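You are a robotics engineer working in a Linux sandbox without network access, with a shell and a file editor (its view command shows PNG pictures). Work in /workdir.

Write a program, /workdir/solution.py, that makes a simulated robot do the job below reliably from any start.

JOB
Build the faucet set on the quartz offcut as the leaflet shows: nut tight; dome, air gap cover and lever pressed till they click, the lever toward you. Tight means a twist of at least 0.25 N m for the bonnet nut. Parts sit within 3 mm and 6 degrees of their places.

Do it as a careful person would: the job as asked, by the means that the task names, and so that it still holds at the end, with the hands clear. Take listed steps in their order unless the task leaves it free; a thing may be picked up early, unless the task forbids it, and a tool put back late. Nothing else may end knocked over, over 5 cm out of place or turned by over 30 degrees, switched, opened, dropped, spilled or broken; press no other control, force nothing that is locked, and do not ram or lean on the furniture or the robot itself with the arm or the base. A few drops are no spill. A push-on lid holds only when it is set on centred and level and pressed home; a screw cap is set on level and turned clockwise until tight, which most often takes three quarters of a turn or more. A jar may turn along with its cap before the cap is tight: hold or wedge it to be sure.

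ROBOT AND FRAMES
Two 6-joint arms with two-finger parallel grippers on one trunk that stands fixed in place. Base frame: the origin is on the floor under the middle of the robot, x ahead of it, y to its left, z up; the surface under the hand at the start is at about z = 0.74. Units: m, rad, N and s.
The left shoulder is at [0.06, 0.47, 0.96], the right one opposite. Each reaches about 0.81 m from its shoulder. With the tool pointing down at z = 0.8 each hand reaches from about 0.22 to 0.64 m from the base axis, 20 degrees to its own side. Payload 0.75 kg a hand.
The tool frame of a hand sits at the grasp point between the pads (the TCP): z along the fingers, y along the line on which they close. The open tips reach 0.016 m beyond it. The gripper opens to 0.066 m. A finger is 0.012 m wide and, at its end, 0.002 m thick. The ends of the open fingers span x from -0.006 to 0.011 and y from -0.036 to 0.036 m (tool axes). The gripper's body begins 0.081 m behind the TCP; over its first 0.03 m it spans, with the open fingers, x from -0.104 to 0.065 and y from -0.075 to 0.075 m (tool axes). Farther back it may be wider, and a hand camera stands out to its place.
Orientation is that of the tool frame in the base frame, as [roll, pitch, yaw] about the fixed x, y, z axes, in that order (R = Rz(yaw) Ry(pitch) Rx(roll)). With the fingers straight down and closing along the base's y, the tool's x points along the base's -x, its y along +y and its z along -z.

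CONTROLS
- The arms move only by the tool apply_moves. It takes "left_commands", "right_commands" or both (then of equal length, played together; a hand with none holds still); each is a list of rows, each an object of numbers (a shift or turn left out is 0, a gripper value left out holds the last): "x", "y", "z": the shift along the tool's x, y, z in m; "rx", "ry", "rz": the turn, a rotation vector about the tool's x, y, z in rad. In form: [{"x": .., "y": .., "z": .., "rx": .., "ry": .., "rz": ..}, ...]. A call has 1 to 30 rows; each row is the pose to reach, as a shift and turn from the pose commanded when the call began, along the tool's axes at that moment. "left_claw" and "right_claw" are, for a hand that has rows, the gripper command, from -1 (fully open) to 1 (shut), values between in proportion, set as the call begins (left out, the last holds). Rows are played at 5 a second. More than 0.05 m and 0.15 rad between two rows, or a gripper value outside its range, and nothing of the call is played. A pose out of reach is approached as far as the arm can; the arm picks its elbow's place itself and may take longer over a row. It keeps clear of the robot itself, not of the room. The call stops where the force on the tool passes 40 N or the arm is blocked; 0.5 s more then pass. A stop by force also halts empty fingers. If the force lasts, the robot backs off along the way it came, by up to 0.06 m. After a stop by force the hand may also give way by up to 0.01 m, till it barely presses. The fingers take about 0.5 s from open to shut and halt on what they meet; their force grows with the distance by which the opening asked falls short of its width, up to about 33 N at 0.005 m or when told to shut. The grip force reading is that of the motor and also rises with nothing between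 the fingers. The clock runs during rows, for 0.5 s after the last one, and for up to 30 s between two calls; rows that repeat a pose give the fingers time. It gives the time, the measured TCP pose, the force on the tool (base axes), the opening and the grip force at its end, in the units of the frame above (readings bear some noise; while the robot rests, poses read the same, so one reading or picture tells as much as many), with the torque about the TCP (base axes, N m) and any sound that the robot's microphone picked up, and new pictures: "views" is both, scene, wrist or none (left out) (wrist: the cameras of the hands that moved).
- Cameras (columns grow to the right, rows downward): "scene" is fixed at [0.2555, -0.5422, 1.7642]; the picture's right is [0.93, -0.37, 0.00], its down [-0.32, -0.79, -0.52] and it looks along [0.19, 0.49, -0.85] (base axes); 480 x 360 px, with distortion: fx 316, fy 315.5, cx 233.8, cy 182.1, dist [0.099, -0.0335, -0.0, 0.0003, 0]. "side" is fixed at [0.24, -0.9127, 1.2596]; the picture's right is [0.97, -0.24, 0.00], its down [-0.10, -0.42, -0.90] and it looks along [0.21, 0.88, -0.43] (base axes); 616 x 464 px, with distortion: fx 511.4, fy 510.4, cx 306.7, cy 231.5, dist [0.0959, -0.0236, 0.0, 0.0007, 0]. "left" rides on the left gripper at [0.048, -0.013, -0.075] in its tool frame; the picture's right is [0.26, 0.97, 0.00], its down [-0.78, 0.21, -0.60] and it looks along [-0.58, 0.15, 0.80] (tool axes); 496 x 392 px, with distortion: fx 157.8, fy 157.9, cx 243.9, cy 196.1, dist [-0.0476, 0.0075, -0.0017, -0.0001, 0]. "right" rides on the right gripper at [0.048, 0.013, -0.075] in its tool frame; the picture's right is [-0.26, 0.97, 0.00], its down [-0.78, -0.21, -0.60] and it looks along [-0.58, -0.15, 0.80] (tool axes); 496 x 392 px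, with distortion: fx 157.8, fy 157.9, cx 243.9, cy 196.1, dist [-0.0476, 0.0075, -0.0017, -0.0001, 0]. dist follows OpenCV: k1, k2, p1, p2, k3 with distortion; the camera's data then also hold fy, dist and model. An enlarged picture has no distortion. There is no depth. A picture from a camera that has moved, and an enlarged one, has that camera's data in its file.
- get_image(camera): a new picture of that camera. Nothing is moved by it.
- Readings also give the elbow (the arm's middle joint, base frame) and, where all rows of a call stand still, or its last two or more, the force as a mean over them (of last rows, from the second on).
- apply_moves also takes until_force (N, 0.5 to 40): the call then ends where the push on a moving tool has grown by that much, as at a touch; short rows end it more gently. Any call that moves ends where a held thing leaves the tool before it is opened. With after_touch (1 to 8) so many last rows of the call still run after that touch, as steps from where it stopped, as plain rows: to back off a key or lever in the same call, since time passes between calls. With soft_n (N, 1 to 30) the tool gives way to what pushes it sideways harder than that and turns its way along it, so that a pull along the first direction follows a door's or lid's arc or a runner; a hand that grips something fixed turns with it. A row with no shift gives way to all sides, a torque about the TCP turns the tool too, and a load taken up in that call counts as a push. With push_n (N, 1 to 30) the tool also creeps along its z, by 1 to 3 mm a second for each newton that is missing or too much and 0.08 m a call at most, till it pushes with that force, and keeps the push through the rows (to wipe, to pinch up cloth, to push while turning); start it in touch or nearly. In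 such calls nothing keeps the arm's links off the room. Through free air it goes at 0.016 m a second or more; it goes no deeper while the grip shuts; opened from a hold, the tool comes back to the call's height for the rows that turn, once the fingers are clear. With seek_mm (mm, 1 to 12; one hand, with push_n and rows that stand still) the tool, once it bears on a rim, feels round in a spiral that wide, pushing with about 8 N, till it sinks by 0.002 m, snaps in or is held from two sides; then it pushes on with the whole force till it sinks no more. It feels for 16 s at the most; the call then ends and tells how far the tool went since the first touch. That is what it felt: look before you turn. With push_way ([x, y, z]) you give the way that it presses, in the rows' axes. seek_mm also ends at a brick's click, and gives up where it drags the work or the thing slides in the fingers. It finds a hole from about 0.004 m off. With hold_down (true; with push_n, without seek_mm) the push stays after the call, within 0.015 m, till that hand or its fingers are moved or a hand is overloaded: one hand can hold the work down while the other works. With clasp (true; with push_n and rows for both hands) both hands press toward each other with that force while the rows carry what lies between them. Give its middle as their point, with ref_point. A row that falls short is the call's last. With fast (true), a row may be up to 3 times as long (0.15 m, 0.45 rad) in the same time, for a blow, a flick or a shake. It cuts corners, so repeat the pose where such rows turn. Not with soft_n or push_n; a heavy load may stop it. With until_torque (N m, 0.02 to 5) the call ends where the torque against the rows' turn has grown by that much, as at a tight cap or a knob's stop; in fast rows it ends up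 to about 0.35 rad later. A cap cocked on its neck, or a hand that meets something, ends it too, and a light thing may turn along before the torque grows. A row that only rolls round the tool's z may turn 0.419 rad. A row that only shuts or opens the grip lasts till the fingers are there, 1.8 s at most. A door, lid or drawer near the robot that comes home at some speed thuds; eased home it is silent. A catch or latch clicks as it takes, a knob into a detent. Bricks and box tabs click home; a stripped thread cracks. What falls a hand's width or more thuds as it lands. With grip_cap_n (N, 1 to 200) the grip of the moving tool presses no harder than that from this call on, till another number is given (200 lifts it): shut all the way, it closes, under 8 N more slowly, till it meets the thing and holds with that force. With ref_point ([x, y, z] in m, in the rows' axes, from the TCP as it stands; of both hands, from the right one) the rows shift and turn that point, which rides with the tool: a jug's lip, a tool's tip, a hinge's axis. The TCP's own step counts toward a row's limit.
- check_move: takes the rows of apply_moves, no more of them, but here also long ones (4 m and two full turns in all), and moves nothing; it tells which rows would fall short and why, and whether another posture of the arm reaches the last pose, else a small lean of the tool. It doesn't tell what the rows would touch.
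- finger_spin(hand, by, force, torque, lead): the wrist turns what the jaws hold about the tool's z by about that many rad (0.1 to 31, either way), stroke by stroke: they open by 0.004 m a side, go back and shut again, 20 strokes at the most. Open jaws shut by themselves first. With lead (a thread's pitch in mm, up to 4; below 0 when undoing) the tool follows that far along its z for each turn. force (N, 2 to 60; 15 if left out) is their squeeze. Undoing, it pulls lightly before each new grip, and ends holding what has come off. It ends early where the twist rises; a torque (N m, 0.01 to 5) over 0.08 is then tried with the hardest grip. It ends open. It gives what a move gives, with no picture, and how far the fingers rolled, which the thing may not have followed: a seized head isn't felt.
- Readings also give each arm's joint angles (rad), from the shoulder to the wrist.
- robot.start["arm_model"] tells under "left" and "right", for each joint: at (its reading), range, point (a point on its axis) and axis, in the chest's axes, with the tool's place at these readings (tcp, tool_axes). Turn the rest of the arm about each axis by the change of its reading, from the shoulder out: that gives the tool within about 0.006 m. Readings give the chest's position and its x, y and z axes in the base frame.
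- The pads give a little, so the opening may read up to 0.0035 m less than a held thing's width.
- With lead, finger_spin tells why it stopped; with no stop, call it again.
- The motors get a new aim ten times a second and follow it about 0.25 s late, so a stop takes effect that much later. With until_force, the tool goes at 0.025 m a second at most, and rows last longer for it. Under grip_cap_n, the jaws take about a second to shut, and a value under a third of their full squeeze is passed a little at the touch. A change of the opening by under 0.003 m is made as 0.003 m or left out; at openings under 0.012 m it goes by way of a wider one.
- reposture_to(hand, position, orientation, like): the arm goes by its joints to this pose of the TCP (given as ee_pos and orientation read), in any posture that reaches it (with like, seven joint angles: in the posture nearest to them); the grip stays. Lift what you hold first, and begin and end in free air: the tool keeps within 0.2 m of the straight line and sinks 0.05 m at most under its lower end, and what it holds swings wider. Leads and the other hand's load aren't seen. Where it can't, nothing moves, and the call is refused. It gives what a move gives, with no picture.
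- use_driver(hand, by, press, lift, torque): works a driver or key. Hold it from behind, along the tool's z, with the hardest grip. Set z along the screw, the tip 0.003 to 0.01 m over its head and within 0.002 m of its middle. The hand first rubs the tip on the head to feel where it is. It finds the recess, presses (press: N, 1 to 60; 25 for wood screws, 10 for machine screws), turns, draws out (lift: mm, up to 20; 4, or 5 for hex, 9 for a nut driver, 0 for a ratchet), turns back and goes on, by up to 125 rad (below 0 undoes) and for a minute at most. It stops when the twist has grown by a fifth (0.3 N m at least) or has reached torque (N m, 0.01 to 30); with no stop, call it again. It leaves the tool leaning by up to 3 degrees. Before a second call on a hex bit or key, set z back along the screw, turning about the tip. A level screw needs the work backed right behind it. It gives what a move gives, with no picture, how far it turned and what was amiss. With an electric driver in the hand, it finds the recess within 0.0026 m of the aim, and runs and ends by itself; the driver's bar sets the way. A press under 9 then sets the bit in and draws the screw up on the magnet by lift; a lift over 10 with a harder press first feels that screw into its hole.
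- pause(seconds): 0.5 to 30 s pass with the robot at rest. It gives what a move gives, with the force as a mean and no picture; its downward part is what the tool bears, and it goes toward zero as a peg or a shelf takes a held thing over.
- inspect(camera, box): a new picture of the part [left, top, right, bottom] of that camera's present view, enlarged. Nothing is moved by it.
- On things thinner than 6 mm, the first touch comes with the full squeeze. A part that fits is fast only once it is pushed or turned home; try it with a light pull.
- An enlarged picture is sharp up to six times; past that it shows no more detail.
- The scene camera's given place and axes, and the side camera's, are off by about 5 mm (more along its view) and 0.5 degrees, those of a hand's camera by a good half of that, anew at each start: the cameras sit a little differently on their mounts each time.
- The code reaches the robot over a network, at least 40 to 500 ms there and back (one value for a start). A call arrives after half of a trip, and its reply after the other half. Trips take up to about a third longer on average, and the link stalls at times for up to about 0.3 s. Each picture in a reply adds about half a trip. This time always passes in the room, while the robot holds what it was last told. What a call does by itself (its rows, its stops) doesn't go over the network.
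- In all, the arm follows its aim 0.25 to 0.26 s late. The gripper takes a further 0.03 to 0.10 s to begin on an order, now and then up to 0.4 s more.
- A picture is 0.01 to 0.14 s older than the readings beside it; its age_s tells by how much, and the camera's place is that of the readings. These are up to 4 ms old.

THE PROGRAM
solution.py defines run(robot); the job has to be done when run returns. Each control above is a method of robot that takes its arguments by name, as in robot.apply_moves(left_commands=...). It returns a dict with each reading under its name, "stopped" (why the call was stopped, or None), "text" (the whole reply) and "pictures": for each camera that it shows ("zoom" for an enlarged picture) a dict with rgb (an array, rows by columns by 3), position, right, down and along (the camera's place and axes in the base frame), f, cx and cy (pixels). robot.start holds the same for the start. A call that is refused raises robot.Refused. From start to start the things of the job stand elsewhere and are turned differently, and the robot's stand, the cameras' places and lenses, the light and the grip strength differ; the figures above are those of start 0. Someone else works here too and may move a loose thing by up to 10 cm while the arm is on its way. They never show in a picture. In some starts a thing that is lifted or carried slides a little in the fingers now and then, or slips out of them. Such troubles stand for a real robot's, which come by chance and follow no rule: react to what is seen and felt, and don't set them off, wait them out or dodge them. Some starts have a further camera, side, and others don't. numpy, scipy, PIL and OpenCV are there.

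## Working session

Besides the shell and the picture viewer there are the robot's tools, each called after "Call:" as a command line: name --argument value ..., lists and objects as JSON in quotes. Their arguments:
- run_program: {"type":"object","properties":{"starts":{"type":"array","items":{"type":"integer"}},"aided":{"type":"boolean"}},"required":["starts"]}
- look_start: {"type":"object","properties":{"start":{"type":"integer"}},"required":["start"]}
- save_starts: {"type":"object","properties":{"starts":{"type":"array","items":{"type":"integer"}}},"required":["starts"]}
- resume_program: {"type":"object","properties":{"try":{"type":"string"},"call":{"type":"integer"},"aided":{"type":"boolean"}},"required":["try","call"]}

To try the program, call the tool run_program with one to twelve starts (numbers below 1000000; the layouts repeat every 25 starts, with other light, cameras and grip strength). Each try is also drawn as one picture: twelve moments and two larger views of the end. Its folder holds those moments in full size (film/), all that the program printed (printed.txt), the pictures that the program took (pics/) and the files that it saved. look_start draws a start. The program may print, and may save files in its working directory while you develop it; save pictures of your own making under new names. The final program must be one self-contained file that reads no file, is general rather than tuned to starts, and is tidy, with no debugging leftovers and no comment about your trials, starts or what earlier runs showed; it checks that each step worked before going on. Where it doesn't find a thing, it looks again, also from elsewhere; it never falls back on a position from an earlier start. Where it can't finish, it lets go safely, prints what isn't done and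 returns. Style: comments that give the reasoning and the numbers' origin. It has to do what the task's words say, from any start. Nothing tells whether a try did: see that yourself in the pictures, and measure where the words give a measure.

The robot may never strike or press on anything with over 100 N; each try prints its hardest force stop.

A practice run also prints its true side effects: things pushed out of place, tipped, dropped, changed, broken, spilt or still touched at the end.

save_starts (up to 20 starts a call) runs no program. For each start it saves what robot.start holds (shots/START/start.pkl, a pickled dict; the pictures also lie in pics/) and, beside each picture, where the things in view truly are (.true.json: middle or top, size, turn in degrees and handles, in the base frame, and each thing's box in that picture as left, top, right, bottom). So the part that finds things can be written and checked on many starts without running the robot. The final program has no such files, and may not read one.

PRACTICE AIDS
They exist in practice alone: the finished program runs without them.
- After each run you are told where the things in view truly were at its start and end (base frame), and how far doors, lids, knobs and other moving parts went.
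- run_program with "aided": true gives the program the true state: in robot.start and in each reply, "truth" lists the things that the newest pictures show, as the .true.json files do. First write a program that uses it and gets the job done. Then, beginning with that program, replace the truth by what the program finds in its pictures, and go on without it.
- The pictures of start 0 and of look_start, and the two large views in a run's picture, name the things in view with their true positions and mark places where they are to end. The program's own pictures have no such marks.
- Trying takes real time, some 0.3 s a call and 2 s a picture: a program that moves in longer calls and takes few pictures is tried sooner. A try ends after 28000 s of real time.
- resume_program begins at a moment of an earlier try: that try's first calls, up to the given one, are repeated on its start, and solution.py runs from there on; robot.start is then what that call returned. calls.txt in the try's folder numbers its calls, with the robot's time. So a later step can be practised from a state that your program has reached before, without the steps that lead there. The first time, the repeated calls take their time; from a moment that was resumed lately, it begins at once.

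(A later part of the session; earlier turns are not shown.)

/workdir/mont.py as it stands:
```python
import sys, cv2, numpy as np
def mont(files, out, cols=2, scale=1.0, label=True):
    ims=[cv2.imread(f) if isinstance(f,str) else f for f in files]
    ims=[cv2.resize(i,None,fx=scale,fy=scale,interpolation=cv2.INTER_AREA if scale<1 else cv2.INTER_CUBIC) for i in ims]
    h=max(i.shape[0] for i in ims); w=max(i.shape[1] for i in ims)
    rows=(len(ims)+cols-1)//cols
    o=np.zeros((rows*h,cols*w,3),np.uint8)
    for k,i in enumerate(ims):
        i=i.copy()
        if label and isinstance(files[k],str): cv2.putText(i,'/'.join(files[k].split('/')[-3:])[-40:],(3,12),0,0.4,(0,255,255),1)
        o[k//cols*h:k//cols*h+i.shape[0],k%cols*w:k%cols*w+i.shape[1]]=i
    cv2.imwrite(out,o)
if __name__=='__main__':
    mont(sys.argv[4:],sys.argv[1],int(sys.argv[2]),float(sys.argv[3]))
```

```bash
cd /workdir && cat src/i_hands.py x/dbg.py x/r8.py mk.py sh.py
```

```text
# ----------------------------------------------------------------------------
# Handling the parts
# ----------------------------------------------------------------------------

NUT_GRIP = 14
NUT_HOME = 67.5 * MM


class Hands(Eyes):
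    @staticmethod
    def upward(tool):
        """The way up along which fingers leave a part without rubbing on it."""
        return unit(Z - tool[2, 1] * tool[:3, 1])

    def rise(self, arm, height, **options):
        arm.follow(arm.line(moved(arm.tool(), height * self.upward(arm.tool()))), speed=0.06, rest=1, **options)

    def approach(self, arm, part, grasp):
        """Comes down on a part with open fingers, looking at it twice on the way."""
        def over(height):
            tool = part.T @ grasp.pose
            return moved(tool, height * self.upward(tool))

        top = max(apply(part.T, part.shape.hull)[:, 2].max(), 0, part.clear * part.on_post(part.T))
        self.travel(arm, arm.joints(over(top + 0.03 - over(0)[2, 3])), opening=WIDEST)
        self.sight(arm, part, 4 * MM)
        arm.follow(arm.line(over(0.022)), speed=0.08, opening=grasp.opening, rest=1)
        self.sight(arm, part, 2 * MM)
        arm.follow(arm.line(over(0.012)), speed=0.05, rest=1)
        arm.follow(arm.line(over(MM)), speed=0.03, rest=1)
        arm.settle(over(0), 1.2 * MM)
        note("at grasp", off=difference(arm.tool(), over(0)) * 1000)

    @staticmethod
    def check_grip(arm, part, grasp):
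        # The pads give by up to 3.5 mm.
        if not -6 * MM < arm.width - grasp.width < 3 * MM:
            raise Trouble(f"the {part.name} isn't properly between the fingers")

    def shut(self, arm, part, grasp, force=200):
        arm.set_grip(0, 4 if force == 200 else 6, grip_cap_n=force)
        note("gripped", width=arm.width * 1000, wanted=grasp.width * 1000, force=arm.reply[arm.side + "_gripper_force"])
        self.check_grip(arm, part, grasp)

    def pick(self, arm, part, grasp):
        self.approach(arm, part, grasp)
        self.shut(arm, part, grasp)
        self.held, self.hold, self.grasp, self.holder = part, inverse(arm.tool()) @ part.T, grasp, arm
        arm.follow(arm.line(raised(arm.tool(), part.lift)), speed=0.05, rest=1)

    def release(self, rise):
        arm, part = self.holder, self.held
        part.T, self.held = arm.tool() @ self.hold, None
        arm.set_grip(self.grasp.opening, 2)
        self.rise(arm, rise)

    def put(self, site):
        """Sets the held part down for a new grip."""
        arm, part = self.holder, self.held
        self.travel(arm, arm.joints(raised(site @ inverse(self.hold), 0.03)))
        self.sight_held()
        goal = site @ inverse(self.hold)
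        goal = raised(goal, max(-1 * MM, 0.5 * MM - self.headroom(arm, goal, self.grasp.opening)))
        arm.follow(arm.line(raised(goal, 6 * MM)), speed=0.05, rest=1)
        for _ in range(3):
            arm.follow([arm.joints(goal)], speed=0.02, rest=1)
            note("put", off=difference(arm.tool(), goal) * 1000)
            if difference(arm.tool(), goal)[2] < 1.8 * MM:
                break
        self.release(0.04)
        part.T = moved(site, (part.T - site)[:3, 3] * [1, 1, 0])

    def insert(self, site):
        """Lowers the held part over its post, presses it and lets go."""
        arm, part, planned, clicks = self.holder, self.held, self.hold, self.holder.clicks

        def at(z, shift=(0, 0, 0), turn=0):
            return moved(raised(site, z - site[2, 3]), shift, turn * Z) @ inverse(self.hold)

        def height():
            return (arm.tool() @ self.hold)[2, 3]

        def look():
            self.sight_seat(arm, part)
            if angle_between(self.hold[:3, 2], planned[:3, 2]) > 12 * DEG or norm((self.hold - planned)[:3, 3]) > 8 * MM:
                raise Trouble(f"the {part.name} has shifted in the fingers")

        self.travel(arm, arm.joints(at(part.clear + 12 * MM)))
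        look()
        if part.clear > part.entry:
            arm.settle(at(part.clear + 6 * MM), 2 * MM, 3)
            arm.follow(arm.line(at(part.entry + 8 * MM)), speed=0.04, rest=1)
            look()
        ok = arm.settle(at(part.entry + 5 * MM), 1 * MM, 4)
        note("settled", ok=ok, off=difference(arm.tool(), at(part.entry + 5 * MM)) * 1000)

        # The arm is soft (about 3 mm a newton), so a part that catches is pushed only lightly.
        drop = overreach(inverse(self.hold))
        bottom, entered, stalls = site[2, 3] + drop, part.entry - 8 * MM, 0
        rest = np.linspace(entered, bottom + (MM if drop else -2 * MM), 2 + int((entered - bottom) / 0.012))
        for z in np.r_[part.entry, part.entry - 4 * MM, rest]:
            arm.follow([arm.joints(at(z))], speed=0.03, rest=1)
            note("down", z=z * 1000, off=difference(arm.tool(), at(z)) * 1000, F=np.array(arm.reply[arm.side + "_ft_force"]))
            if z == entered:
                # A part that has caught on one side swings in the fingers instead of stopping them.
                hold = self.hold
                look()
                self.hold = hold
            while height() > max(z + 3.5 * MM, bottom + 5 * MM):
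                stalls += 1
                if stalls > 3:
                    raise Trouble(f"the {part.name} jams")
                look()
                here = height()
                arm.settle(at(here + 3 * MM), 1 * MM, 3)
                # Feels for the way in along a circle, a keyed part turning to and fro as well.
                circle = [at(here - MM, 0.8 * MM * stalls * spin(Z, phase)[0], (part.facing == "keyed") * 3 * DEG * stalls * np.sin(phase))
                          for phase in np.arange(9) * np.pi / 4]
                arm.follow(arm.joints(np.array([at(here - MM)] + circle)), speed=0.02, force=-2 * stalls * Z)
                arm.follow([arm.joints(at(min(z, height())))], speed=0.03, rest=1)
                note("wiggled", stalls=stalls, before=here * 1000, after=height() * 1000)
        if not drop:
            self.bear_down(arm, np.linspace(0, part.press, 2 + part.press // 7)[1:], clicks)
        part.clicked, part.mounted = arm.clicks > clicks, True
        self.release(max(0.03, part.clear + 0.02 - arm.tool()[2, 3]))

    @staticmethod
    def bear_down(arm, forces, clicks):
        """Presses ever harder till there is a click, and eases off again."""
        for force in forces:
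            if arm.clicks == clicks and not arm.reply["stopped"]:
                arm.bear(force)
                note("press", N=force, z=arm.tool()[2, 3] * 1000, F=np.array(arm.reply[arm.side + "_ft_force"]), w=arm.width * 1000)
        arm.bear(0)

    def press(self, part):
        """Presses on a part's top with the fingertips, harder than a pinch can."""
        arm, grasp, _ = self.sweep(part, part.presses, 0)
        clicks = arm.clicks
        self.approach(arm, part, grasp)
        arm.follow([arm.joints(raised(part.T @ grasp.pose, -6 * MM))], speed=0.02, rest=1)
        self.bear_down(arm, (8, 16, 24, 30, 36, 50), clicks)
        part.clicked |= arm.clicks > clicks
        self.rise(arm, 0.03)

    @staticmethod
    def arc(arm, part, grasp, start, end):
        """Readings along the way of a grasp as the part turns about its axis."""
        turns = np.linspace(start, end, 2 + int(abs(end - start) / (8 * DEG)))[1:]
        return arm.joints(part.T @ pose(R=spin(Z, turns)) @ grasp.pose)

    def tighten(self, nut):
        """Screws the nut down by strokes round its axis."""
        arm, grasp, turn = self.sweep(nut, nut.handles, -150 * DEG)
        note("sweep", arm=arm.side, turn=turn / DEG, tilt=np.arccos(-grasp.pose[2, 2]) / DEG)
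        yaw, extra = bearing(nut.T[:3, 0]), 0
        self.approach(arm, nut, grasp)
        for stroke in range(30):
            z = self.sight_seat(arm, nut)[2, 3]
            nut.T = pose(z * Z, spin(Z, yaw))
            arm.settle(nut.T @ grasp.pose, 1.5 * MM, 3)
            self.shut(arm, nut, grasp, NUT_GRIP)
            twists = []
            for a, b in zip(np.linspace(0, turn, 4), np.linspace(0, turn, 4)[1:]):
                arm.follow(self.arc(arm, nut, grasp, a, b), speed=0.13, force=-3 * Z, rest=1, may_stop=True)
                twists.append((arm.reply[arm.side + "_moment"][2], round((angles(arm.aim) - arm.q)[5] * 10.4, 2)))
            note("stroke", k=stroke, z=z * 1000, twists=twists, off=difference(arm.tool(), nut.T @ pose(R=spin(Z, turn)) @ grasp.pose) * 1000)
            arm.follow([arm.q], opening=WIDEST, rest=1)
            extra += z < 68.5 * MM and twists[-1][0] > 0.35 or z < 66.5 * MM
            if extra == 3:
                break
            arm.follow(self.arc(arm, nut, grasp, turn, 0), rest=1)
        self.rise(arm, 0.06)

    def swivel(self, part):
        """Turns a mounted part till its front faces the robot."""
        for _ in range(5):
            if abs(bearing(part.T[:3, 0])) < 2.5 * DEG:
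                return
            arm, grasp, turn = self.sweep(part, part.handles, -bearing(part.T[:3, 0]))
            note("swivel", arm=arm.side, turn=turn / DEG)
            self.approach(arm, part, grasp)
            self.shut(arm, part, grasp, 12)
            arm.follow(self.arc(arm, part, grasp, 0, turn), speed=0.08, rest=1)
            part.T = part.T @ pose(R=spin(Z, turn))
            arm.settle(part.T @ grasp.pose, 1.5 * MM, 3)
            arm.set_grip(grasp.opening, 2)
            self.rise(arm, 0.03)
            self.view_seat(part)
        raise Trouble(f"the {part.name} doesn't stay turned toward the robot")

    def fasten(self, part):
        """Finishes a part that is on its post, and checks that it is home."""
        self.view_seat(part)
        if part.shape is NUT:
            self.tighten(part)
            self.view_seat(part)
        elif part.presses and not part.clicked:
            self.press(part)
            self.view_seat(part)
        if part.T[2, 3] > part.seat[2, 3] + 2 * MM or part.T[2, 2] < np.cos(5 * DEG) or (part.presses and not part.clicked):
            part.mounted = part.clicked
            if not part.clicked:
                raise Trouble(f"the {part.name} isn't home")
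        part.T = pose(np.r_[part.seat[:2, 3], part.T[2, 3]], spin(Z, bearing(part.T[:3, 0])))
        if part.facing == "swivels":
            self.swivel(part)

    def recover(self):
        """Takes all force off, and lifts the hands clear of what they were at."""
        for arm in self.arms:
            if not arm.parked:
                arm.synchronise()
                part, rise = self.held if arm is self.holder else None, 0.04
                if part:
                    part.T = arm.tool() @ self.hold
                    if arm.width > self.grasp.width / 2:
                        rise = part.lift if part.on_post(part.T) else 0.01
                    else:
                        self.held, part.mounted = None, part.on_post(part.T)
                        part.T = part.T if part.mounted else dropped(part.shape, part.T)
                elif arm.grip == 0 and arm.width > 2 * MM:
                    arm.set_grip(min(arm.width + 0.014, WIDEST), may_stop=True)
                self.rise(arm, rise, may_stop=True)

    def mount(self, part):
        """Brings a part to its seat and fastens it, starting over after any trouble."""
        shunned, tries, troubles = [], 0, 0
        while True:
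            try:
                if not self.held and not part.mounted:
                    if part.T is None or not part.on_post(part.T):
                        self.locate(part)
                    arm, grasp, _, _ = self.plan(part, shunned, part.sure)
                    shunned.append((arm, part.T @ grasp.pose))
                    self.pick(arm, part, grasp)
                    tries = 0
                if self.held:
                    self.sight_held()
                    # A grip that has failed twice, or on a cartridge whose key wasn't seen, is given up.
                    _, _, site, final = self.plan(part, direct=part.sure and tries < 2)
                    if not final:
                        self.put(site)
                        if len(shunned) > 10:
                            raise Trouble(f"no grip brings the {part.name} to its seat")
                        continue
                    tries += 1
                    self.insert(site)
                return self.fasten(part)
            except (Trouble, self.robot.Refused) as trouble:
                note("TROUBLE", what=trouble)
                self.recover()
                troubles += 1
                if troubles == 8:
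                    raise

    def prepare(self):
        """Calibrates both arms and finds the parts."""
        left, right = self.arms
        for arm in self.arms:
            arm.assume(pose([0.55, 0, 0.74 - TABLE_TOP * MM]))
            arm.synchronise()
            arm.find_tips()
        self.find_slab(right)
        self.calibrate(right)
        left.assume(right.root @ inverse(right.base))
        self.calibrate(left)
        self.survey()

    def park(self):
        for arm in self.arms:
            if not arm.parked:
                self.travel(arm, PARKED, may_stop=True)
import pickle, time, os, resource
np.set_printoptions(precision=1, suppress=True, linewidth=200)
LOG = []
CALLS = [0]
SHAPES = {id(v): k for k, v in list(globals().items()) if isinstance(v, Shape)}
def fmt(v):
    if isinstance(v, (float, np.floating)): return f"{v:.2f}"
    if isinstance(v, tuple): return "(" + " ".join(fmt(x) for x in v) + ")"
    if isinstance(v, list): return "[" + " ".join(fmt(x) for x in v) + "]"
    return str(v)
def note(tag, picture=None, items=(), **values):
    if picture is not None:
        tag = f"#{len(LOG)} " + tag
        def name(sh): return SHAPES.get(id(sh)) or ("fingers", round(sh.solids[0].corners[:, 1].min() * 2000 - 0.4))
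        d = dict(tag=tag, jpg=cv2.imencode(".png", picture.rgb)[1], f=picture.f, cx=picture.centre[0], cy=picture.centre[1], position=picture.eye.copy(),
                        right=picture.T[:3, 0].copy(), down=picture.T[:3, 1].copy(), along=picture.T[:3, 2].copy(), q=getattr(picture, "q", None),
                        scene=[(name(sh), T) for sh, T in picture.scene], items=[(name(sh), T) for sh, T in items])
        with open("log.pkl", "ab") as f: pickle.dump(d, f)
        LOG.append(None)
    print(f"[{CALLS[0]}] {tag}", *(f"{k}={fmt(v)}" for k, v in values.items()), file=OUT, flush=True)
OUT = open("notes.txt", "a")
class Spy:
    def __init__(s, robot): s.robot, s.start, s.Refused, s.last = robot, robot.start, robot.Refused, robot.start
    def __getattr__(s, name):
        def call(**kw):
            t = time.time(); r = getattr(s.robot, name)(**kw); CALLS[0] += 1
            if "clock" in r: s.last = r
            keep = {k: v for k, v in r.items() if k not in ("pictures",)}
            with open("calls.pkl", "ab") as f: pickle.dump((CALLS[0], name, kw, keep, time.time() - t), f)
            if r.get("stopped") or r.get("heard"): note("   ->", stopped=r.get("stopped"), heard=r.get("heard"))
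            return r
        return call
def checkpoint(w, name):
    st = dict(arms=[{k: v for k, v in a.__dict__.items() if k not in ("robot", "palm", "reply", "lens")} for a in w.arms],
              parts=[{k: v for k, v in p.__dict__.items() if k in ("T", "mounted", "sure", "clicked")} for p in w.parts],
              leaflet=[T for _, T in w.leaflet], calls=CALLS[0])
    if not os.path.exists("start.pkl"): pickle.dump(w.robot.start, open("start.pkl", "wb"))
    pickle.dump(st, open(f"cp_{name}.pkl", "wb"))
    note("CHECKPOINT " + name, clock=w.robot.last["clock"], cpu=time.process_time(), MB=resource.getrusage(0).ru_maxrss // 1000)
def restore(cls, robot, run, name):
    st = pickle.load(open(f"/workdir/runs/{run}/cp_{name}.pkl", "rb")); spy = Spy(robot); now = robot.start
    spy.start = pickle.load(open(f"/workdir/runs/{run}/start.pkl", "rb")); w = cls(spy)
    for a, d in zip(w.arms, st["arms"]):
        a.__dict__.update(d)
        if a.side + "_ee_pos" in now: a.take(now)
    for p, d in zip(w.parts, st["parts"]): p.__dict__.update(d)
    w.leaflet = [(LEAFLET, T) for T in st["leaflet"]]; CALLS[0] = st["calls"]
    return w
def run(robot):
    global NUT_GRIP
    n = int(os.getcwd().split("start")[-1]); w = Hands(Spy(robot))
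    which, NUT_GRIP = {125: ((4, 5, 6, 7), 8), 126: ((4, 5, 6, 7), 14), 129: ((4, 5, 6, 7), 22), 133: ((4, 5, 6, 7), 200)}.get(n, ((0, 1, 2, 3, 8, 9), 0))
    w.prepare(); checkpoint(w, "ready")
    for k in which:
        try: w.mount(w.parts[k])
        except Trouble as t: print("gave up", k, t); break
        checkpoint(w, f"done{k}")
    w.park()
import sys,glob
s=''.join(open(f).read() for f in sorted(glob.glob('/workdir/src/*.py')))
for f in sys.argv[1:]: s+='\n\n'+open(f).read()
compile(s,'solution.py','exec')
open('/workdir/solution.py','w').write(s); print(len(s.splitlines()),'lines')
from dev import *
# usage: sh.py RUN scale nitems idx...
run,scale,n=sys.argv[1],float(sys.argv[2]),int(sys.argv[3]); L=logs(run,[int(a) for a in sys.argv[4:]])
pack([draw(p,p.items[:n],scale,p.tag) for p in L.values()],'v/a.png',2020)
```

```bash
cd /workdir && cat dev.py && cut -c1-260 runs/015_start125/notes.txt | grep -v "identify\|calibrate" | head -230
```

```text
import glob,pickle,sys,time,json
for _f in sorted(glob.glob('/workdir/src/*.py')):
    exec(compile(open(_f).read(),_f,'exec'))
from mont import mont
SHAPES = {id(v): k for k, v in list(globals().items()) if isinstance(v, Shape)}
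VERB=[0]
def note(tag,picture=None,items=(),**v):
    if VERB[0]: print(tag,v)
np.set_printoptions(precision=3,suppress=True,linewidth=200)
def draw(pic,items,scale=2,text='',im=None,crop=None):
    im=cv2.resize(cv2.cvtColor(pic.rgb,cv2.COLOR_RGB2BGR),None,fx=scale,fy=scale,interpolation=cv2.INTER_CUBIC)
    cols=[(0,0,255),(0,255,0),(255,0,255),(255,255,0),(0,160,255),(255,0,0)]
    for k,(sh,T) in enumerate(items):
        _,px,nr,w,_=pic.contour(sh,T,limit=3000)
        for u in (px+0.5)*scale-0.5: cv2.circle(im,(int(u[0]*8),int(u[1]*8)),6,cols[k%6],-1,cv2.LINE_AA,3)
    if text: cv2.putText(im,text,(3,14),0,0.5,(0,255,255),1)
    return im
def load(run):
    L=pickle.load(open(f'/workdir/runs/{run}/log.pkl','rb')); out=[]
    for d in L:
        p=Picture(d); p.d=d; out.append(p)
    return out
def grid(pic,O,U,V,ur,vr,ppm=8,text=''):
    """picture resampled on the plane O+uU+vV (mm), with a grid"""
    u=np.arange(ur[0],ur[1],1/ppm); v=np.arange(vr[1],vr[0],-1/ppm)
    P=O+MM*(u[None,:,None]*U+v[:,None,None]*V)
    im=cv2.remap(cv2.cvtColor(pic.rgb,cv2.COLOR_RGB2BGR),pic.project(P).astype(np.float32),None,cv2.INTER_CUBIC); o=im.copy()
    for a in range(int(np.ceil(ur[0]/5))*5,int(ur[1]),5):
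        x=int(round((a-ur[0])*ppm)); cv2.line(o,(x,0),(x,im.shape[0]),(0,0,255) if a%10==0 else (255,128,0),1)
    for a in range(int(np.ceil(vr[0]/5))*5,int(vr[1]),5):
        y=int(round((vr[1]-a)*ppm)); cv2.line(o,(0,y),(im.shape[1],y),(0,0,255) if a%10==0 else (255,128,0),1)
    im=cv2.addWeighted(im,0.7,o,0.3,0)
    for a in range(int(np.ceil(ur[0]/10))*10,int(ur[1]),10): cv2.putText(im,str(a),(int((a-ur[0])*ppm)+1,im.shape[0]-3),0,0.35,(0,255,255),1)
    for a in range(int(np.ceil(vr[0]/10))*10,int(vr[1]),10): cv2.putText(im,str(a),(1,int((vr[1]-a)*ppm)-1),0,0.35,(0,255,255),1)
    cv2.putText(im,text,(30,12),0,0.45,(0,255,255),1)
    return im
from scipy.spatial import cKDTree
def coarse(pic,sh,T,reach=30,step=2):
    """shift across the view that puts the contour on edges"""
    _,px,nr,w,_=pic.contour(sh,T,limit=150)
    g=np.mgrid[-reach:reach+1:step,-reach:reach+1:step].reshape(2,-1).T
    dx=cv2.GaussianBlur(pic.dx,(0,0),1.5); dy=cv2.GaussianBlur(pic.dy,(0,0),1.5)
    at=px[None]+g[:,None]; a=sample(dx,at); b=sample(dy,at)
    nx,ny=nr[None,:,0,None],nr[None,:,1,None]
    ac=norm(a*nx+b*ny); al=norm(b*nx-a*ny)
    s=((ac-al)/(ac+al+0.015)*pic.inside(at))@w
    d=g[s.argmax()]; c=apply(T,sh.middle); z=(c-pic.eye)@pic.T[:3,2]
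    return moved(T,pic.T[:3,:2]@d*z/pic.f)
def shapefit(build,P,free,obs,widths=(4,3,2,1.5,1.2),sig=1.0):
    """obs: list of [pic,T,prior,T0]"""
    P=dict(P)
    for width in widths:
        sh=build(P); pert=[]
        for k in free:
            Q=dict(P); Q[k]+=0.002; s2=build(Q)
            i=cKDTree(np.c_[s2.edges[:,:3],1e-3*(s2.edges[:,6:9]+s2.edges[:,9:12])]).query(np.c_[sh.edges[:,:3],1e-3*(sh.edges[:,6:9]+sh.edges[:,9:12])])[1]
            d=(s2.edges[i,:3]-sh.edges[:,:3])/0.002; d[norm(d)>0.01]=0; pert.append(d)
        n=len(obs); m=len(free); rowsJ=[];W=[];O=[];S=[]
        H0=np.zeros((6*n+m,)*2); g0=np.zeros(6*n+m)
        for a,(pic,T,prior,T0) in enumerate(obs):
            pts,px,nr,w,rows=pic.contour(sh,T,limit=1000)
            J=np.zeros((len(pts),6*n+m)); Jp=pic.motion(pts,nr,T[:3,3]); J[:,6*a:6*a+6]=Jp
            for b,d in enumerate(pert): J[:,6*n+b]=np.sum(Jp[:,:3]*(d[rows]@T[:3,:3].T),1)
            o,s=pic.edges_across(px,nr,int(2.5*width)+2); rowsJ.append(J);W.append(w*min(1,150/w.sum()));O.append(o);S.append(s)
            H0[6*a:6*a+6,6*a:6*a+6]=prior; g0[6*a:6*a+6]=prior@difference(T,T0)
        H0[6*n:,6*n:]=np.eye(m)/sig**2
        J,W,O,S=map(np.concatenate,(rowsJ,W,O,S)); st=np.zeros(6*n+m)
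        for w in np.linspace(width,max(1,0.6*width),6):
            pull=S**2*np.exp(-0.5*((O-(J@st)[:,None])/w)**2); tot=pull.sum(1); tr=W*tot/(tot+0.12)/(0.5*w)**2
            H=H0+J.T@(tr[:,None]*J); st=np.linalg.solve(H,J.T@(tr*(pull*O).sum(1)/(tot+1e-9))-g0)
        for a,o in enumerate(obs): o[1]=moved(o[1],st[6*a:6*a+3],st[6*a+3:6*a+6])
        for b,k in enumerate(free): P[k]+=st[6*n+b]
    sd=np.sqrt(np.diag(np.linalg.inv(H))[6*n:])
    print(' '.join(f'{k}={P[k]:.2f}({s:.2f})' for k,s in zip(free,sd)))
    return P
def hough(obs,at,rr,zr,ppm=8,text='',occl=None):
    r=np.arange(rr[0],rr[1],1/ppm*2)+1e-3; z=np.arange(zr[1],zr[0],-1/ppm*2); acc=np.zeros((len(z),len(r)))
    t=np.arange(48)*2*np.pi/48; c=np.c_[np.cos(t),np.sin(t),0*t]; tg=np.c_[-np.sin(t),np.cos(t),0*t]
    for o in obs:
        pic,T=o[:2]
        P=(np.array(at)+r[None,:,None,None]*c+z[:,None,None,None]*Z)*MM
        u=pic.project(apply(T,P)); d=unit(pic.project(apply(T,P+1e-4*tg))-u)
        a=sample(pic.dx,u); b=sample(pic.dy,u); nx,ny=d[...,1,None],-d[...,0,None]
        ac=norm(a*nx+b*ny); al=norm(b*nx-a*ny); s=np.maximum(ac-2*al,0)/(ac+0.04)*pic.inside(u)
        acc+=s.mean(-1)*min(1,pic.f/norm(apply(T,np.array(at)*MM)-pic.eye)/3000)
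    from scipy.ndimage import maximum_filter
    pk=np.argwhere((acc==maximum_filter(acc,5))&(acc>0.45*acc.max())); pk=sorted(pk,key=lambda i:-acc[tuple(i)])[:14]
    print(text,' '.join(f'({r[j]:.1f},{z[i]:.1f}:{acc[i,j]/acc.max():.2f})' for i,j in pk))
    im=cv2.resize((acc/acc.max()*255).astype(np.uint8),None,fx=2,fy=2); im=cv2.applyColorMap(im,cv2.COLORMAP_INFERNO)
    for a in range(int(np.ceil(rr[0]/5))*5,int(rr[1]),5): cv2.putText(im,'|'+str(a),(int((a-rr[0])*ppm)-1,im.shape[0]-3),0,0.35,(0,255,0),1)
    for a in range(int(np.ceil(zr[0]/5))*5,int(zr[1]),5): cv2.putText(im,'_'+str(a),(1,int((zr[1]-a)*ppm)-1),0,0.35,(0,255,0),1)
    return im
def side_grid(pic,T,at,ur,vr,ppm=8,text='',axis=Z):
    """plane through the axis, facing the camera; v is true height for points in that plane"""
    O=apply(T,np.array(at)*MM); V=T[:3,:3]@axis; U=unit(np.cross(V,pic.eye-O))
    return grid(pic,O,U,V,ur,vr,ppm,text+f' el={90-angle_between(V,pic.eye-O)/DEG:.0f}')
def readT(p):
    r=p.d['read']; cam=p.d['cam']; return pose(r[cam+'_ee_pos'],Rotation.from_euler('xyz',r[cam+'_orientation']).as_matrix())
def pack(ims,out,W=1900):
    rows=[[]]
    for i in ims:
        if sum(j.shape[1]+4 for j in rows[-1])+i.shape[1]>W: rows.append([])
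        rows[-1].append(i)
    H=sum(max(i.shape[0] for i in r)+4 for r in rows); o=np.zeros((H,max(sum(j.shape[1]+4 for j in r) for r in rows),3),np.uint8); y=0
    for r in rows:
        x=0
        for i in r: o[y:y+i.shape[0],x:x+i.shape[1]]=i; x+=i.shape[1]+4
        y+=max(i.shape[0] for i in r)+4
    cv2.imwrite(out,o)
class FakeRobot:
    def __init__(s,n): s.start=pickle.load(open(f'/workdir/shots/{n}/start.pkl','rb'))
def things(n):
    T={}
    for f in glob.glob(f'/workdir/shots/{n}/pics/*.true.json'):
        for t in json.load(open(f))['things']: T[(t['name'],tuple(t['centre']))]=t
    return list(T.values())
def truthpose(part,t,S):
    """pose in the slab frame of an upright part from a truth entry"""
    R=spin(Z,(t['yaw']+90)*DEG); c=np.array(t['centre'])-S
    return pose(c-R@part.shape.middle,R)
NAMES={'base ring':'base ring','lower bearing ring':'bearing ring','upper bearing ring':'bearing ring','spout':'swivel spout','cartridge':'faucet cartridge','nut':'bonnet nut','dome':'dome cover','lever':'faucet lever','air gap cover':'air gap cover','soap pump':'soap pump'}
def unpickle(path):
    out=[]
    with open(path,'rb') as f:
        while True:
            try: out.append(pickle.load(f))
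            except EOFError: return out
def shp(n): return globals()[n] if isinstance(n,str) else fingers(n[1])
def rdir(run): return sorted(glob.glob(f'/workdir/runs/{run}*'))[0]
def logs(run,idx=None):
    L=unpickle(rdir(run)+'/log.pkl'); out={}
    for k in (range(len(L)) if idx is None else idx):
        d=L[k]; d['rgb']=cv2.imdecode(d['jpg'],1); p=Picture(d); p.q=d['q']; p.tag=d['tag']; p.scene=[(shp(n),T) for n,T in d['scene']]; p.items=[(shp(n),T) for n,T in d['items']]; out[k]=p
    return out
def slab_of(n):
    th=things(n%25); return np.array([t for t in th if t['name']=='quartz offcut'][0]['centre'])-[0,0,.0095]
RUNS=sorted(r.split('/')[-1] for r in glob.glob('/workdir/runs/014_*'))
def runstart(run): return int(run.split('start')[-1])
def truths(run):
    st=pickle.load(open(rdir(run)+'/cp_survey.pkl','rb'))['start']; th=st['truth']; S=slab_of(runstart(run)); out={}
    for name,tn in NAMES.items():
        c=sorted([t for t in th if t['name']==tn],key=lambda t:t['centre'][1]); t=dict(c[-1 if name.startswith('upper') else 0]); t['c']=np.array(t['centre'])-S; out[name]=t
    return out
[2] #0 tips support=(0.71 141) off=[ 2.8 -3.7 -1.2  1.6  9.5  4.6]
[4] #1 tips support=(0.73 143) off=[-0.4  1.  -2.1 -1.7  3.3 -2.3]
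[7] #2 find slab support=0.42 off=[-22.2 -19.3  -0.8 -26.3 -25.2   8.6]
[70]    found shape=NUT like=1.45 next=[] T=[-134.3 -277.4  -42.2    1.2    4.2]
[70]    found shape=SPOUT like=1.14 next=[-0.46 -1.41 -0.34] T=[ 125.5  373.4  -34.8   20.  -140.9]
[70]    found shape=BEARING_RING like=1.59 next=[0.94 0.95 0.95] T=[ -75.7  300.4  -43.3    1.8 -148.2]
[70]    found shape=BEARING_RING like=1.52 next=[] T=[-74.1 384.6 -44.    0.7  -3.8]
[70]    found shape=PUMP like=1.06 next=[0.21 -0.32 -0.36 -0.66 -0.24] T=[  51.2 -266.9  -42.7   91.9 -146.6]
[70]    found shape=CARTRIDGE like=1.11 next=[] T=[-146.6 -121.7  -17.7    0.5   75. ]
[70]    found shape=COVER like=1.09 next=[-1.71 -0.48 -1.11 -0.86 -0.97] T=[ 163.2 -315.3  -30.9    0.1   -9.2]
[70]    found shape=DOME like=1.13 next=[] T=[-144.7 -372.7  -48.5    1.8  -88.5]
[70]    found shape=BASE_RING like=1.17 next=[-0.00] T=[-74.4 215.  -42.6   1.8  11.4]
[111]    found shape=LEVER like=1.07 next=[0.33 0.18 0.01 -2.35 -0.74] T=[  81.7 -214.5  -31.1    1.9   -0.4]
[111] CHECKPOINT ready clock=249.80 cpu=94.27 MB=300
[116]    found shape=CARTRIDGE like=1.43 next=[0.02 -0.30 -0.23 -0.38 -0.40] T=[-146.8 -121.8  -18.     0.1   75.7]
[116]    plan legs=[(right  37 37 [0.00 0.00] 0 0.40 0.40)]
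[118] #54 sight cartridge support=0.52 like=1.39 off=[ 0.4 -0.6 -0.5 -3.  -1.3  4.2]
[120] #55 sight cartridge support=0.51 like=1.36 off=[-0.   0.2  0.   1.4  1.6  4.7]
[123] at grasp off=[ 0.6 -0.6 -0.6 -3.5  2.  -0.5]
[124] gripped width=23.80 wanted=24.90 force=33.00
[126] #56 held cartridge support=0.46 tries=10 off=[ 0.9 -0.4 -0.1  9.2 -6.3  8.6] w=23.80
[126]    plan legs=[(right  36 36 [0.00 0.00] 0 0.00 0.40)]
[128] #57 held cartridge support=0.42 tries=10 off=[ 0.5  0.2 -0.2 -8.2 12.4 -1. ] w=23.80
[128] #58 seat cartridge support=(0.50 658) slab=[-0.4 -0.2 -0.5  3.2 -2.   0.8]
[128]    pose T=[ 1.9 -1.1 88.2 -0.5  0.5 -0. ]
[132] settled ok=False off=[-0.9  1.1  0.7  2.4  8.6 -7.6]
[133] down z=76.00 off=[-1.2 -0.5 -2.6 -2.   0.3  2.3] F=[3.  4.4 2.7]
[134] down z=72.00 off=[-0.2 -0.5 -0.8 -2.   0.2  2.1] F=[-11.8 -10.9  -1. ]
[135] down z=68.00 off=[ 0.2 -1.3 -1.1  4.   0.9 -4.1] F=[-1.2 -2.5  1.8]
[136] #59 held cartridge support=0.36 tries=10 off=[ 1.5  0.1 -1.7  1.4 73.  11.3] w=23.80
[136] #60 seat cartridge support=(0.51 625) slab=[ 0.4  0.3 -0.3  3.8 -1.1  0.1]
[136]    pose T=[-1.7 -2.1 68.2 -2.7  3.3 -0.8]
[137] down z=58.50 off=[-0.1 -0.8 -2.4 -6.  -4.3  6. ] F=[1.4 2.1 3.2]
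[138] down z=49.00 off=[ 0.5  0.   1.8  5.  -5.1 -3.7] F=[5.8 4.8 7.1]
[139] press N=6.00 z=108.20 F=[10.2 10.7  6.2] w=23.80
[140] press N=12.00 z=108.00 F=[8.6 8.5 9.3] w=23.80
[145] #61 seat cartridge support=(0.50 675) slab=[ 0.1  0.7 -0.3  2.1 -0.3 -1. ]
[145] #62 mounted cartridge support=[0.43 0.42]
[145]    pose T=[-0.6 -0.5 51.7 -0.5  0.5 -1.1]
[145] CHECKPOINT done4 clock=303.50 cpu=98.15 MB=300
[149]    found shape=NUT like=1.63 next=[] T=[-133.6 -277.3  -41.7    0.9  -33. ]
[149]    plan legs=[(right  36 37 [0.00 0.00] -119 0.20 0.20)]
[151] #65 sight nut support=0.64 like=1.28 off=[ -0.5   0.1  -0.9  13.4  33.7 -35.7]
[153] #66 sight nut support=0.60 like=1.53 off=[  0.2  -0.5   0.2 -15.8 -20.7  -4.1]
[155] at grasp off=[ 0.4 -0.8  0.6 -2.4 -5.8  0.2]
[156] gripped width=52.10 wanted=52.70 force=33.50
[158] #67 held nut support=0.67 tries=1 off=[ 1.1 -0.3 -0.6  3.  -2.   1.1] w=52.10
[158]    plan legs=[(right  36 36 [0.00 0.00] -119 0.00 0.20)]
[159]    -> stopped=stopped in row 4 (right hand): the held thing left the tool; the commanded pose is now the measured one heard=None
[159] TROUBLE what=stopped in row 4 (right hand): the held thing left the tool; the commanded pose is now the measured one
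[165]    found shape=NUT like=1.63 next=[-0.26] T=[-120.5 -277.   -41.3    0.6    9.5]
[165]    plan legs=[(right  36 37 [0.00 0.00] 135 0.20 0.20)]
[167] #70 sight nut support=0.63 like=1.43 off=[ -0.   -1.   -1.6 -26.6  -7.3 -30.5]
[169] #71 sight nut support=0.60 like=1.37 off=[ -0.   -0.1   0.5   6.   -7.1 -17. ]
[171] at grasp off=[-0.7 -0.  -0.3  2.2 -1.1 -3.3]
[172] gripped width=52.50 wanted=52.70 force=32.90
[174] #72 held nut support=0.67 tries=1 off=[  0.7  -0.8  -0.2  -2.2  13.7 -19.8] w=52.50
[174]    plan legs=[(right  37 37 [0.00 0.00] 135 0.00 0.20)]
[176] #73 held nut support=0.63 tries=1 off=[-0.  -0.   0.3 -4.1  2.2 -3.5] w=52.50
[176] #74 seat nut support=(0.48 449) slab=[-0.1 -0.4 -0.8  2.   4.9  1.7]
[176]    pose T=[  0.7   0.5 135.3  -0.    0.4 135.1]
[179] #75 held nut support=0.55 tries=1 off=[ 0.1  0.  -0.1  3.   1.9  2.6] w=52.50
[179] #76 seat nut support=(0.52 558) slab=[-0.2  0.2 -0.9  4.5 -1.2 -1.3]
[179]    pose T=[ -0.3  -1.4  91.2   0.1   1.6 135. ]
[183] settled ok=False off=[-1.1 -0.2 -0.8  4.6  7.1 -8.4]
[184] down z=86.00 off=[-1.2 -0.7 -2.  -4.8  2.9  2.8] F=[-2.  -0.1  3.4]
[185] down z=82.00 off=[-0.5 -1.1 -3.2 -3.6  1.5 -2.9] F=[1.  1.3 1.6]
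[186] down z=78.00 off=[-0.3 -0.6 -2.1 -2.1  4.3 -2.6] F=[-12.3 -11.3  -1. ]
[187] #77 held nut support=0.53 tries=1 off=[-0.2 -0.1  0.2 -3.3 -0.9 -5.5] w=52.50
[187] #78 seat nut support=(0.52 494) slab=[ 0.3  0.5 -0.9  5.2 -1.6  2.4]
[187]    pose T=[ -0.4  -0.1  77.2   0.1   0.6 135.1]
[188] down z=72.00 off=[ 0.3  0.2  0.5 -0.2 -5.7  5.7] F=[-0.7  0.2  6.3]
[189] press N=4.00 z=97.20 F=[-3.7 -2.  -0.8] w=52.10
[194] #79 seat nut support=(0.53 533) slab=[-0.   1.2 -0.7  5.1 -2.1  0.3]
[194] #80 mounted nut support=[0.57 0.56]
[194]    pose T=[  1.    0.9  72.8  -0.7  -0.4 133.6]
[194] sweep arm=right turn=-96.77 tilt=44.00
[196] #81 sight nut support=0.58 like=1.41 off=[ -1.1  -0.8   0.2   7.   13.3 -39.6]
[198] #82 sight nut support=0.53 like=1.06 off=[   0.1    0.1    0.1   -0.    15.2 -198.6]
[202] at grasp off=[ 0.8 -0.   1.1 -0.3  1.3 -6.5]
[203] #83 seat nut support=(0.55 319) slab=[ 0.1  0.1 -1.3  4.4  2.4  1.5]
[203] #84 mounted nut support=[0.58 0.58]
[203]    pose T=[  0.    0.1  74.7  -0.1   0.1 121.2]
[206] gripped width=51.20 wanted=52.70 force=8.80
[209] stroke k=0 z=74.65 twists=[(0.13 0.11) (0.18 0.10) (0.23 0.05)] off=[-0.9 -0.3 -2.4 -3.1  4.2 -6.2]
[212] #85 seat nut support=(0.60 242) slab=[-0.2  0.3 -0.9  6.6  1.7 -1.4]
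[212] #86 mounted nut support=[0.49 0.49]
[212]    pose T=[  0.1   0.4  74.1  -0.4   0.2 132.2]
[215] gripped width=52.10 wanted=52.70 force=10.10
[218] stroke k=1 z=74.06 twists=[(0.16 0.10) (0.16 0.04) (0.25 0.02)] off=[-1.7  0.1 -2.8  2.3  7.4 -2.2]
[221] #87 seat nut support=(0.60 245) slab=[-0.5  0.9 -1.2  6.6  1.8 -0.6]
[221] #88 mounted nut support=[0.50 0.50]
[221]    pose T=[  0.2   0.4  73.6  -0.5   0.3 134.9]
[222] gripped width=52.50 wanted=52.70 force=9.90
[225] stroke k=2 z=73.61 twists=[(0.16 0.04) (0.20 -0.04) (0.24 -0.01)] off=[-1.  -0.3 -2.6  4.8  5.  -1. ]
[228] #89 seat nut support=(0.60 242) slab=[ 0.1  0.2 -0.9  6.   1.4 -0.3]
[228] #90 mounted nut support=[0.51 0.51]
[228]    pose T=[  0.2   0.4  73.3  -0.4   0.2 132.1]
[230] gripped width=52.10 wanted=52.70 force=10.00
[233] stroke k=3 z=73.28 twists=[(0.14 0.20) (0.14 0.04) (0.21 0.12)] off=[-1.5  0.1 -3.6 -0.3 12.8  0.4]
[236] #91 seat nut support=(0.60 247) slab=[-0.1  0.5 -1.1  7.5  1.6 -0.2]
[236] #92 mounted nut support=[0.50 0.51]
[236]    pose T=[  0.2   0.4  72.9  -0.4   0.2 134.3]
[239] gripped width=52.10 wanted=52.70 force=9.40
[242] stroke k=4 z=72.90 twists=[(0.11 0.23) (0.14 0.12) (0.15 0.10)] off=[-1.8  0.1 -2.8  1.  12.7 -2.9]
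[245] #93 seat nut support=(0.61 245) slab=[-0.3  0.9 -1.1  5.2  2.1 -0.8]
[245] #94 mounted nut support=[0.50 0.50]
[245]    pose T=[  0.2   0.4  72.5  -0.4   0.3 133. ]
[247] gripped width=52.10 wanted=52.70 force=9.60
[250] stroke k=5 z=72.55 twists=[(0.12 0.05) (0.16 0.10) (0.16 0.09)] off=[-2.7  0.  -6.2 -5.2 15.6 -3.5]
[253] #95 seat nut support=(0.60 246) slab=[-0.3  0.  -0.9  6.9  2.8  1.1]
[253] #96 mounted nut support=[0.50 0.50]
[253]    pose T=[  0.2   0.4  72.1  -0.5   0.3 132.5]
[254] gripped width=52.50 wanted=52.70 force=10.20
[257] stroke k=6 z=72.13 twists=[(0.12 0.07) (0.16 0.10) (0.20 0.04)] off=[-2.1  0.2 -3.6 -1.1  7.8 -0.2]
[260] #97 seat nut support=(0.60 246) slab=[-0.   0.7 -1.   7.1  1.3 -1.9]
[260] #98 mounted nut support=[0.49 0.48]
[260]    pose T=[  0.2   0.5  71.7  -0.5   0.3 134.9]
[261] gripped width=52.50 wanted=52.70 force=10.00
[264] stroke k=7 z=71.71 twists=[(0.12 0.08) (0.14 0.02) (0.23 0.07)] off=[-1.7  0.2 -2.9 -0.5  7.8  0.5]
[267] #99 seat nut support=(0.61 247) slab=[-0.4  0.6 -1.   5.6  2.2  1.7]
[267] #100 mounted nut support=[0.49 0.50]
[267]    pose T=[  0.2   0.4  71.4  -0.4   0.2 132.1]
[271] gripped width=52.10 wanted=52.70 force=9.40
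[274] stroke k=8 z=71.38 twists=[(0.14 0.23) (0.16 0.07) (0.15 0.08)] off=[-0.7 -0.2 -0.5  2.1  5.3  0.6]
[277] #101 seat nut support=(0.60 246) slab=[ 0.2  0.5 -1.1  7.1  2.6  1. ]
[277] #102 mounted nut support=[0.49 0.49]
[277]    pose T=[  0.2   0.5  70.9  -0.5   0.3 132.2]
[278] gripped width=52.10 wanted=52.70 force=9.40
[281] stroke k=9 z=70.93 twists=[(0.18 0.23) (0.15 0.12) (0.21 0.09)] off=[-2.2 -0.  -4.2 -2.6 13.2 -4.8]
[284] #103 seat nut support=(0.60 247) slab=[-0.4  0.4 -1.1  7.1  2.1 -0.2]
[284] #104 mounted nut support=[0.47 0.47]
[284]    pose T=[  0.2   0.5  70.6  -0.5   0.3 131.7]
[285] gripped width=52.10 wanted=52.70 force=9.60
[288] stroke k=10 z=70.56 twists=[(0.03 0.13) (0.14 0.12) (0.26 0.08)] off=[-1.8  0.1 -2.9  4.6 12.   1.9]
[291] #105 seat nut support=(0.60 246) slab=[-0.2  0.8 -0.9  7.   2.  -0.1]
[291] #106 mounted nut support=[0.49 0.48]
[291]    pose T=[  0.1   0.5  70.2  -0.4   0.3 134.1]
[292] gripped width=52.10 wanted=52.70 force=9.90
[295] stroke k=11 z=70.24 twists=[(0.11 0.20) (0.16 0.23) (0.26 0.03)] off=[-1.8 -0.  -3.1  1.7  7.3  1.7]
[298] #107 seat nut support=(0.60 244) slab=[-0.1  0.6 -0.8  6.6  2.  -0.9]
[298] #108 mounted nut support=[0.49 0.49]
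[298]    pose T=[  0.1   0.5  69.9  -0.4   0.2 131.8]
[300] gripped width=52.10 wanted=52.70 force=9.80
[303] stroke k=12 z=69.87 twists=[(0.15 0.22) (0.16 0.16) (0.23 0.08)] off=[-1.8 -0.1 -4.   1.  12.5  0.5]
[306] #109 seat nut support=(0.60 245) slab=[-0.2  0.5 -1.   6.9  2.4 -0.6]
[306] #110 mounted nut support=[0.48 0.48]
[306]    pose T=[  0.1   0.5  69.5  -0.4   0.1 133.5]
[307] gripped width=52.10 wanted=52.70 force=10.30
[310] stroke k=13 z=69.50 twists=[(0.12 0.17) (0.14 0.10) (0.21 0.12)] off=[-1.3  0.  -3.3 -0.5 12.9 -3.9]
[313] #111 seat nut support=(0.60 244) slab=[ 0.   0.6 -1.   7.9  2.2  1.3]
[313] #112 mounted nut support=[0.47 0.48]
[313]    pose T=[  0.1   0.4  69.1  -0.5   0.2 131.8]
[314] gripped width=52.50 wanted=52.70 force=10.20
[317] stroke k=14 z=69.13 twists=[(0.07 0.17) (0.18 0.03) (0.23 0.06)] off=[-2.   0.  -3.1  1.4 10.5 -1.6]
[320] #113 seat nut support=(0.61 245) slab=[-0.5  0.7 -0.9  5.3  2.1 -1.8]
[320] #114 mounted nut support=[0.49 0.49]
[320]    pose T=[  0.1   0.4  68.8  -0.4   0.2 132. ]
[322] gripped width=52.10 wanted=52.70 force=9.80
[325] stroke k=15 z=68.78 twists=[(0.13 0.16) (0.13 0.15) (0.37 0.09)] off=[-2.3 -0.2 -5.4 -3.2 13.1  2.2]
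[328] #115 seat nut support=(0.60 245) slab=[ 0.1  0.1 -1.3  4.6  1.6 -0.4]
[328] #116 mounted nut support=[0.49 0.49]
[328]    pose T=[  0.1   0.4  68.4  -0.4   0.2 135.1]
[330] gripped width=51.80 wanted=52.70 force=10.20
[333] stroke k=16 z=68.43 twists=[(0.12 0.18) (-0.09 0.06) (0.06 0.05)] off=[-3.   0.3 -7.3 -1.5 16.  -2. ]
[336] #117 seat nut support=(0.60 245) slab=[-0.6  0.6 -1.   5.7  2.9  2.1]
[336] #118 mounted nut support=[0.49 0.49]
[336]    pose T=[  0.1   0.4  68.4  -0.4   0.2 135.1]
[337] gripped width=52.50 wanted=52.70 force=9.70
[340] stroke k=17 z=68.36 twists=[(0.04 -0.08) (0.06 -0.08) (-0.18 0.03)] off=[-3.8  0.6 -6.9 -3.1 15.2 -3.6]
[343] #119 seat nut support=(0.60 244) slab=[ 0.2  0.7 -0.9  6.   1.3  0.1]
[343] #120 mounted nut support=[0.48 0.48]
[343]    pose T=[  0.1   0.4  68.4  -0.4   0.2 136.6]
[347] gripped width=52.50 wanted=52.70 force=5.30
[350] stroke k=18 z=68.40 twists=[(-0.05 0.03) (0.16 0.13) (0.14 0.04)] off=[-3.5  0.1 -6.6 -2.3 15.  -1.1]
[353] #121 seat nut support=(0.59 245) slab=[-0.1  0.5 -0.9  6.4  1.2 -0.1]
[353] #122 mounted nut support=[0.48 0.48]
[353]    pose T=[  0.1   0.4  68.4  -0.4   0.2 132.4]
[355] gripped width=52.50 wanted=52.70 force=6.60
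[358] stroke k=19 z=68.41 twists=[(0.16 0.22) (0.12 0.14) (-0.17 0.05)] off=[-3.9  0.2 -7.3 -5.  17.6 -5.5]
[361] #123 seat nut support=(0.60 247) slab=[-0.3  0.2 -1.1  5.3  2.1 -0.5]
[361] #124 mounted nut support=[0.49 0.49]
[361]    pose T=[  0.1   0.3  68.4  -0.3   0.2 134.8]
[362] gripped width=52.80 wanted=52.70 force=7.70
[365] stroke k=20 z=68.41 twists=[(0.24 0.08) (-0.03 0.12) (0.23 0.07)] off=[-2.9  0.1 -7.2 -2.  17.  -1.5]
[368] #125 seat nut support=(0.59 247) slab=[-0.2  0.5 -1.1  6.   2.5  1.3]
[368] #126 mounted nut support=[0.47 0.47]
[368]    pose T=[  0.1   0.4  68.4  -0.3   0.2 135.9]
[369] gripped width=52.80 wanted=52.70 force=6.50
[372] stroke k=21 z=68.37 twists=[(0.24 0.17) (-0.13 -0.01) (0.02 0.00)] off=[ -4.    0.3  -7.1  -3.2  16.4 -11.3]
[375] #127 seat nut support=(0.60 243) slab=[-0.   0.7 -0.9  6.5  1.9 -0.6]
[375] #128 mounted nut support=[0.48 0.48]
[375]    pose T=[  0.1   0.4  68.4  -0.5   0.2 132.5]
[376] gripped width=52.80 wanted=52.70 force=6.60
[379] stroke k=22 z=68.36 twists=[(0.15 0.06) (-0.05 -0.02) (0.18 -0.03)] off=[-4.2  0.1 -7.1  1.2 14.5 -0.1]
[382] #129 seat nut support=(0.60 247) slab=[-0.4  0.3 -1.2  5.8  1.7 -0.5]
[382] #130 mounted nut support=[0.48 0.48]
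[382]    pose T=[  0.1   0.4  68.4  -0.4   0.2 133.3]
[383] gripped width=52.80 wanted=52.70 force=6.80
[386] stroke k=23 z=68.38 twists=[(0.20 0.14) (-0.08 0.13) (-0.14 0.04)] off=[-3.7  0.7 -6.9 -3.9 15.4 -5.9]
[389] #131 seat nut support=(0.61 246) slab=[-0.1  0.7 -1.   4.8  1.3 -0.3]
[389] #132 mounted nut support=[0.49 0.49]
[389]    pose T=[  0.1   0.4  68.4  -0.3   0.2 131.6]
[391] gripped width=52.50 wanted=52.70 force=9.40
[394] stroke k=24 z=68.41 twists=[(0.06 0.04) (0.08 -0.03) (0.19 0.10)] off=[-3.3  0.  -7.1 -4.6 18.4  0. ]
[397] #133 seat nut support=(0.60 246) slab=[ 0.   0.2 -1.   6.3  1.8 -0.5]
[397] #134 mounted nut support=[0.48 0.48]
[397]    pose T=[  0.1   0.4  68.4  -0.4   0.2 132.4]
[401] gripped width=52.80 wanted=52.70 force=6.00
[404] stroke k=25 z=68.39 twists=[(0.18 0.09) (0.16 0.03) (-0.01 -0.03)] off=[-3.5  0.5 -7.  -2.4 11.1 -4.3]
[407] #135 seat nut support=(0.60 245) slab=[-0.3  0.5 -1.1  4.8  1.9 -1.2]
[407] #136 mounted nut support=[0.47 0.48]
[407]    pose T=[  0.1   0.4  68.4  -0.3   0.3 133.1]
[409] gripped width=52.80 wanted=52.70 force=6.60
[412] stroke k=26 z=68.38 twists=[(0.23 0.21) (0.14 0.07) (0.15 0.05)] off=[-3.9  0.3 -7.3 -2.7 18.2 -3.2]
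[415] #137 seat nut support=(0.61 246) slab=[-0.2  0.3 -1.   5.5  2.   0.6]
[415] #138 mounted nut support=[0.50 0.50]
[415]    pose T=[  0.1   0.3  68.4  -0.3   0.2 132.8]
[419] gripped width=52.50 wanted=52.70 force=5.60
[422] stroke k=27 z=68.39 twists=[(0.11 0.14) (0.05 -0.01) (0.20 0.04)] off=[-4.1  0.5 -7.5 -2.  16.9  2.6]
[425] #139 seat nut support=(0.60 246) slab=[-0.2  0.6 -1.   5.8  2.1  0. ]
[425] #140 mounted nut support=[0.47 0.47]
[425]    pose T=[  0.1   0.3  68.4  -0.3   0.2 132.2]
[426] gripped width=52.80 wanted=52.70 force=6.20
[429] stroke k=28 z=68.41 twists=[(0.20 0.12) (0.15 0.00) (0.21 0.04)] off=[-4.1  0.4 -6.9 -1.3 18.  -3.5]
[432] #141 seat nut support=(0.60 248) slab=[-0.2  0.5 -1.2  5.8  2.2  0.1]
[432] #142 mounted nut support=[0.48 0.47]
[432]    pose T=[  0.1   0.4  68.4  -0.4   0.2 133.8]
[433] gripped width=52.80 wanted=52.70 force=6.00
[436] stroke k=29 z=68.38 twists=[(0.17 0.07) (0.12 0.09) (0.03 0.07)] off=[-3.7  0.1 -7.1 -2.5 18.   1.9]
```

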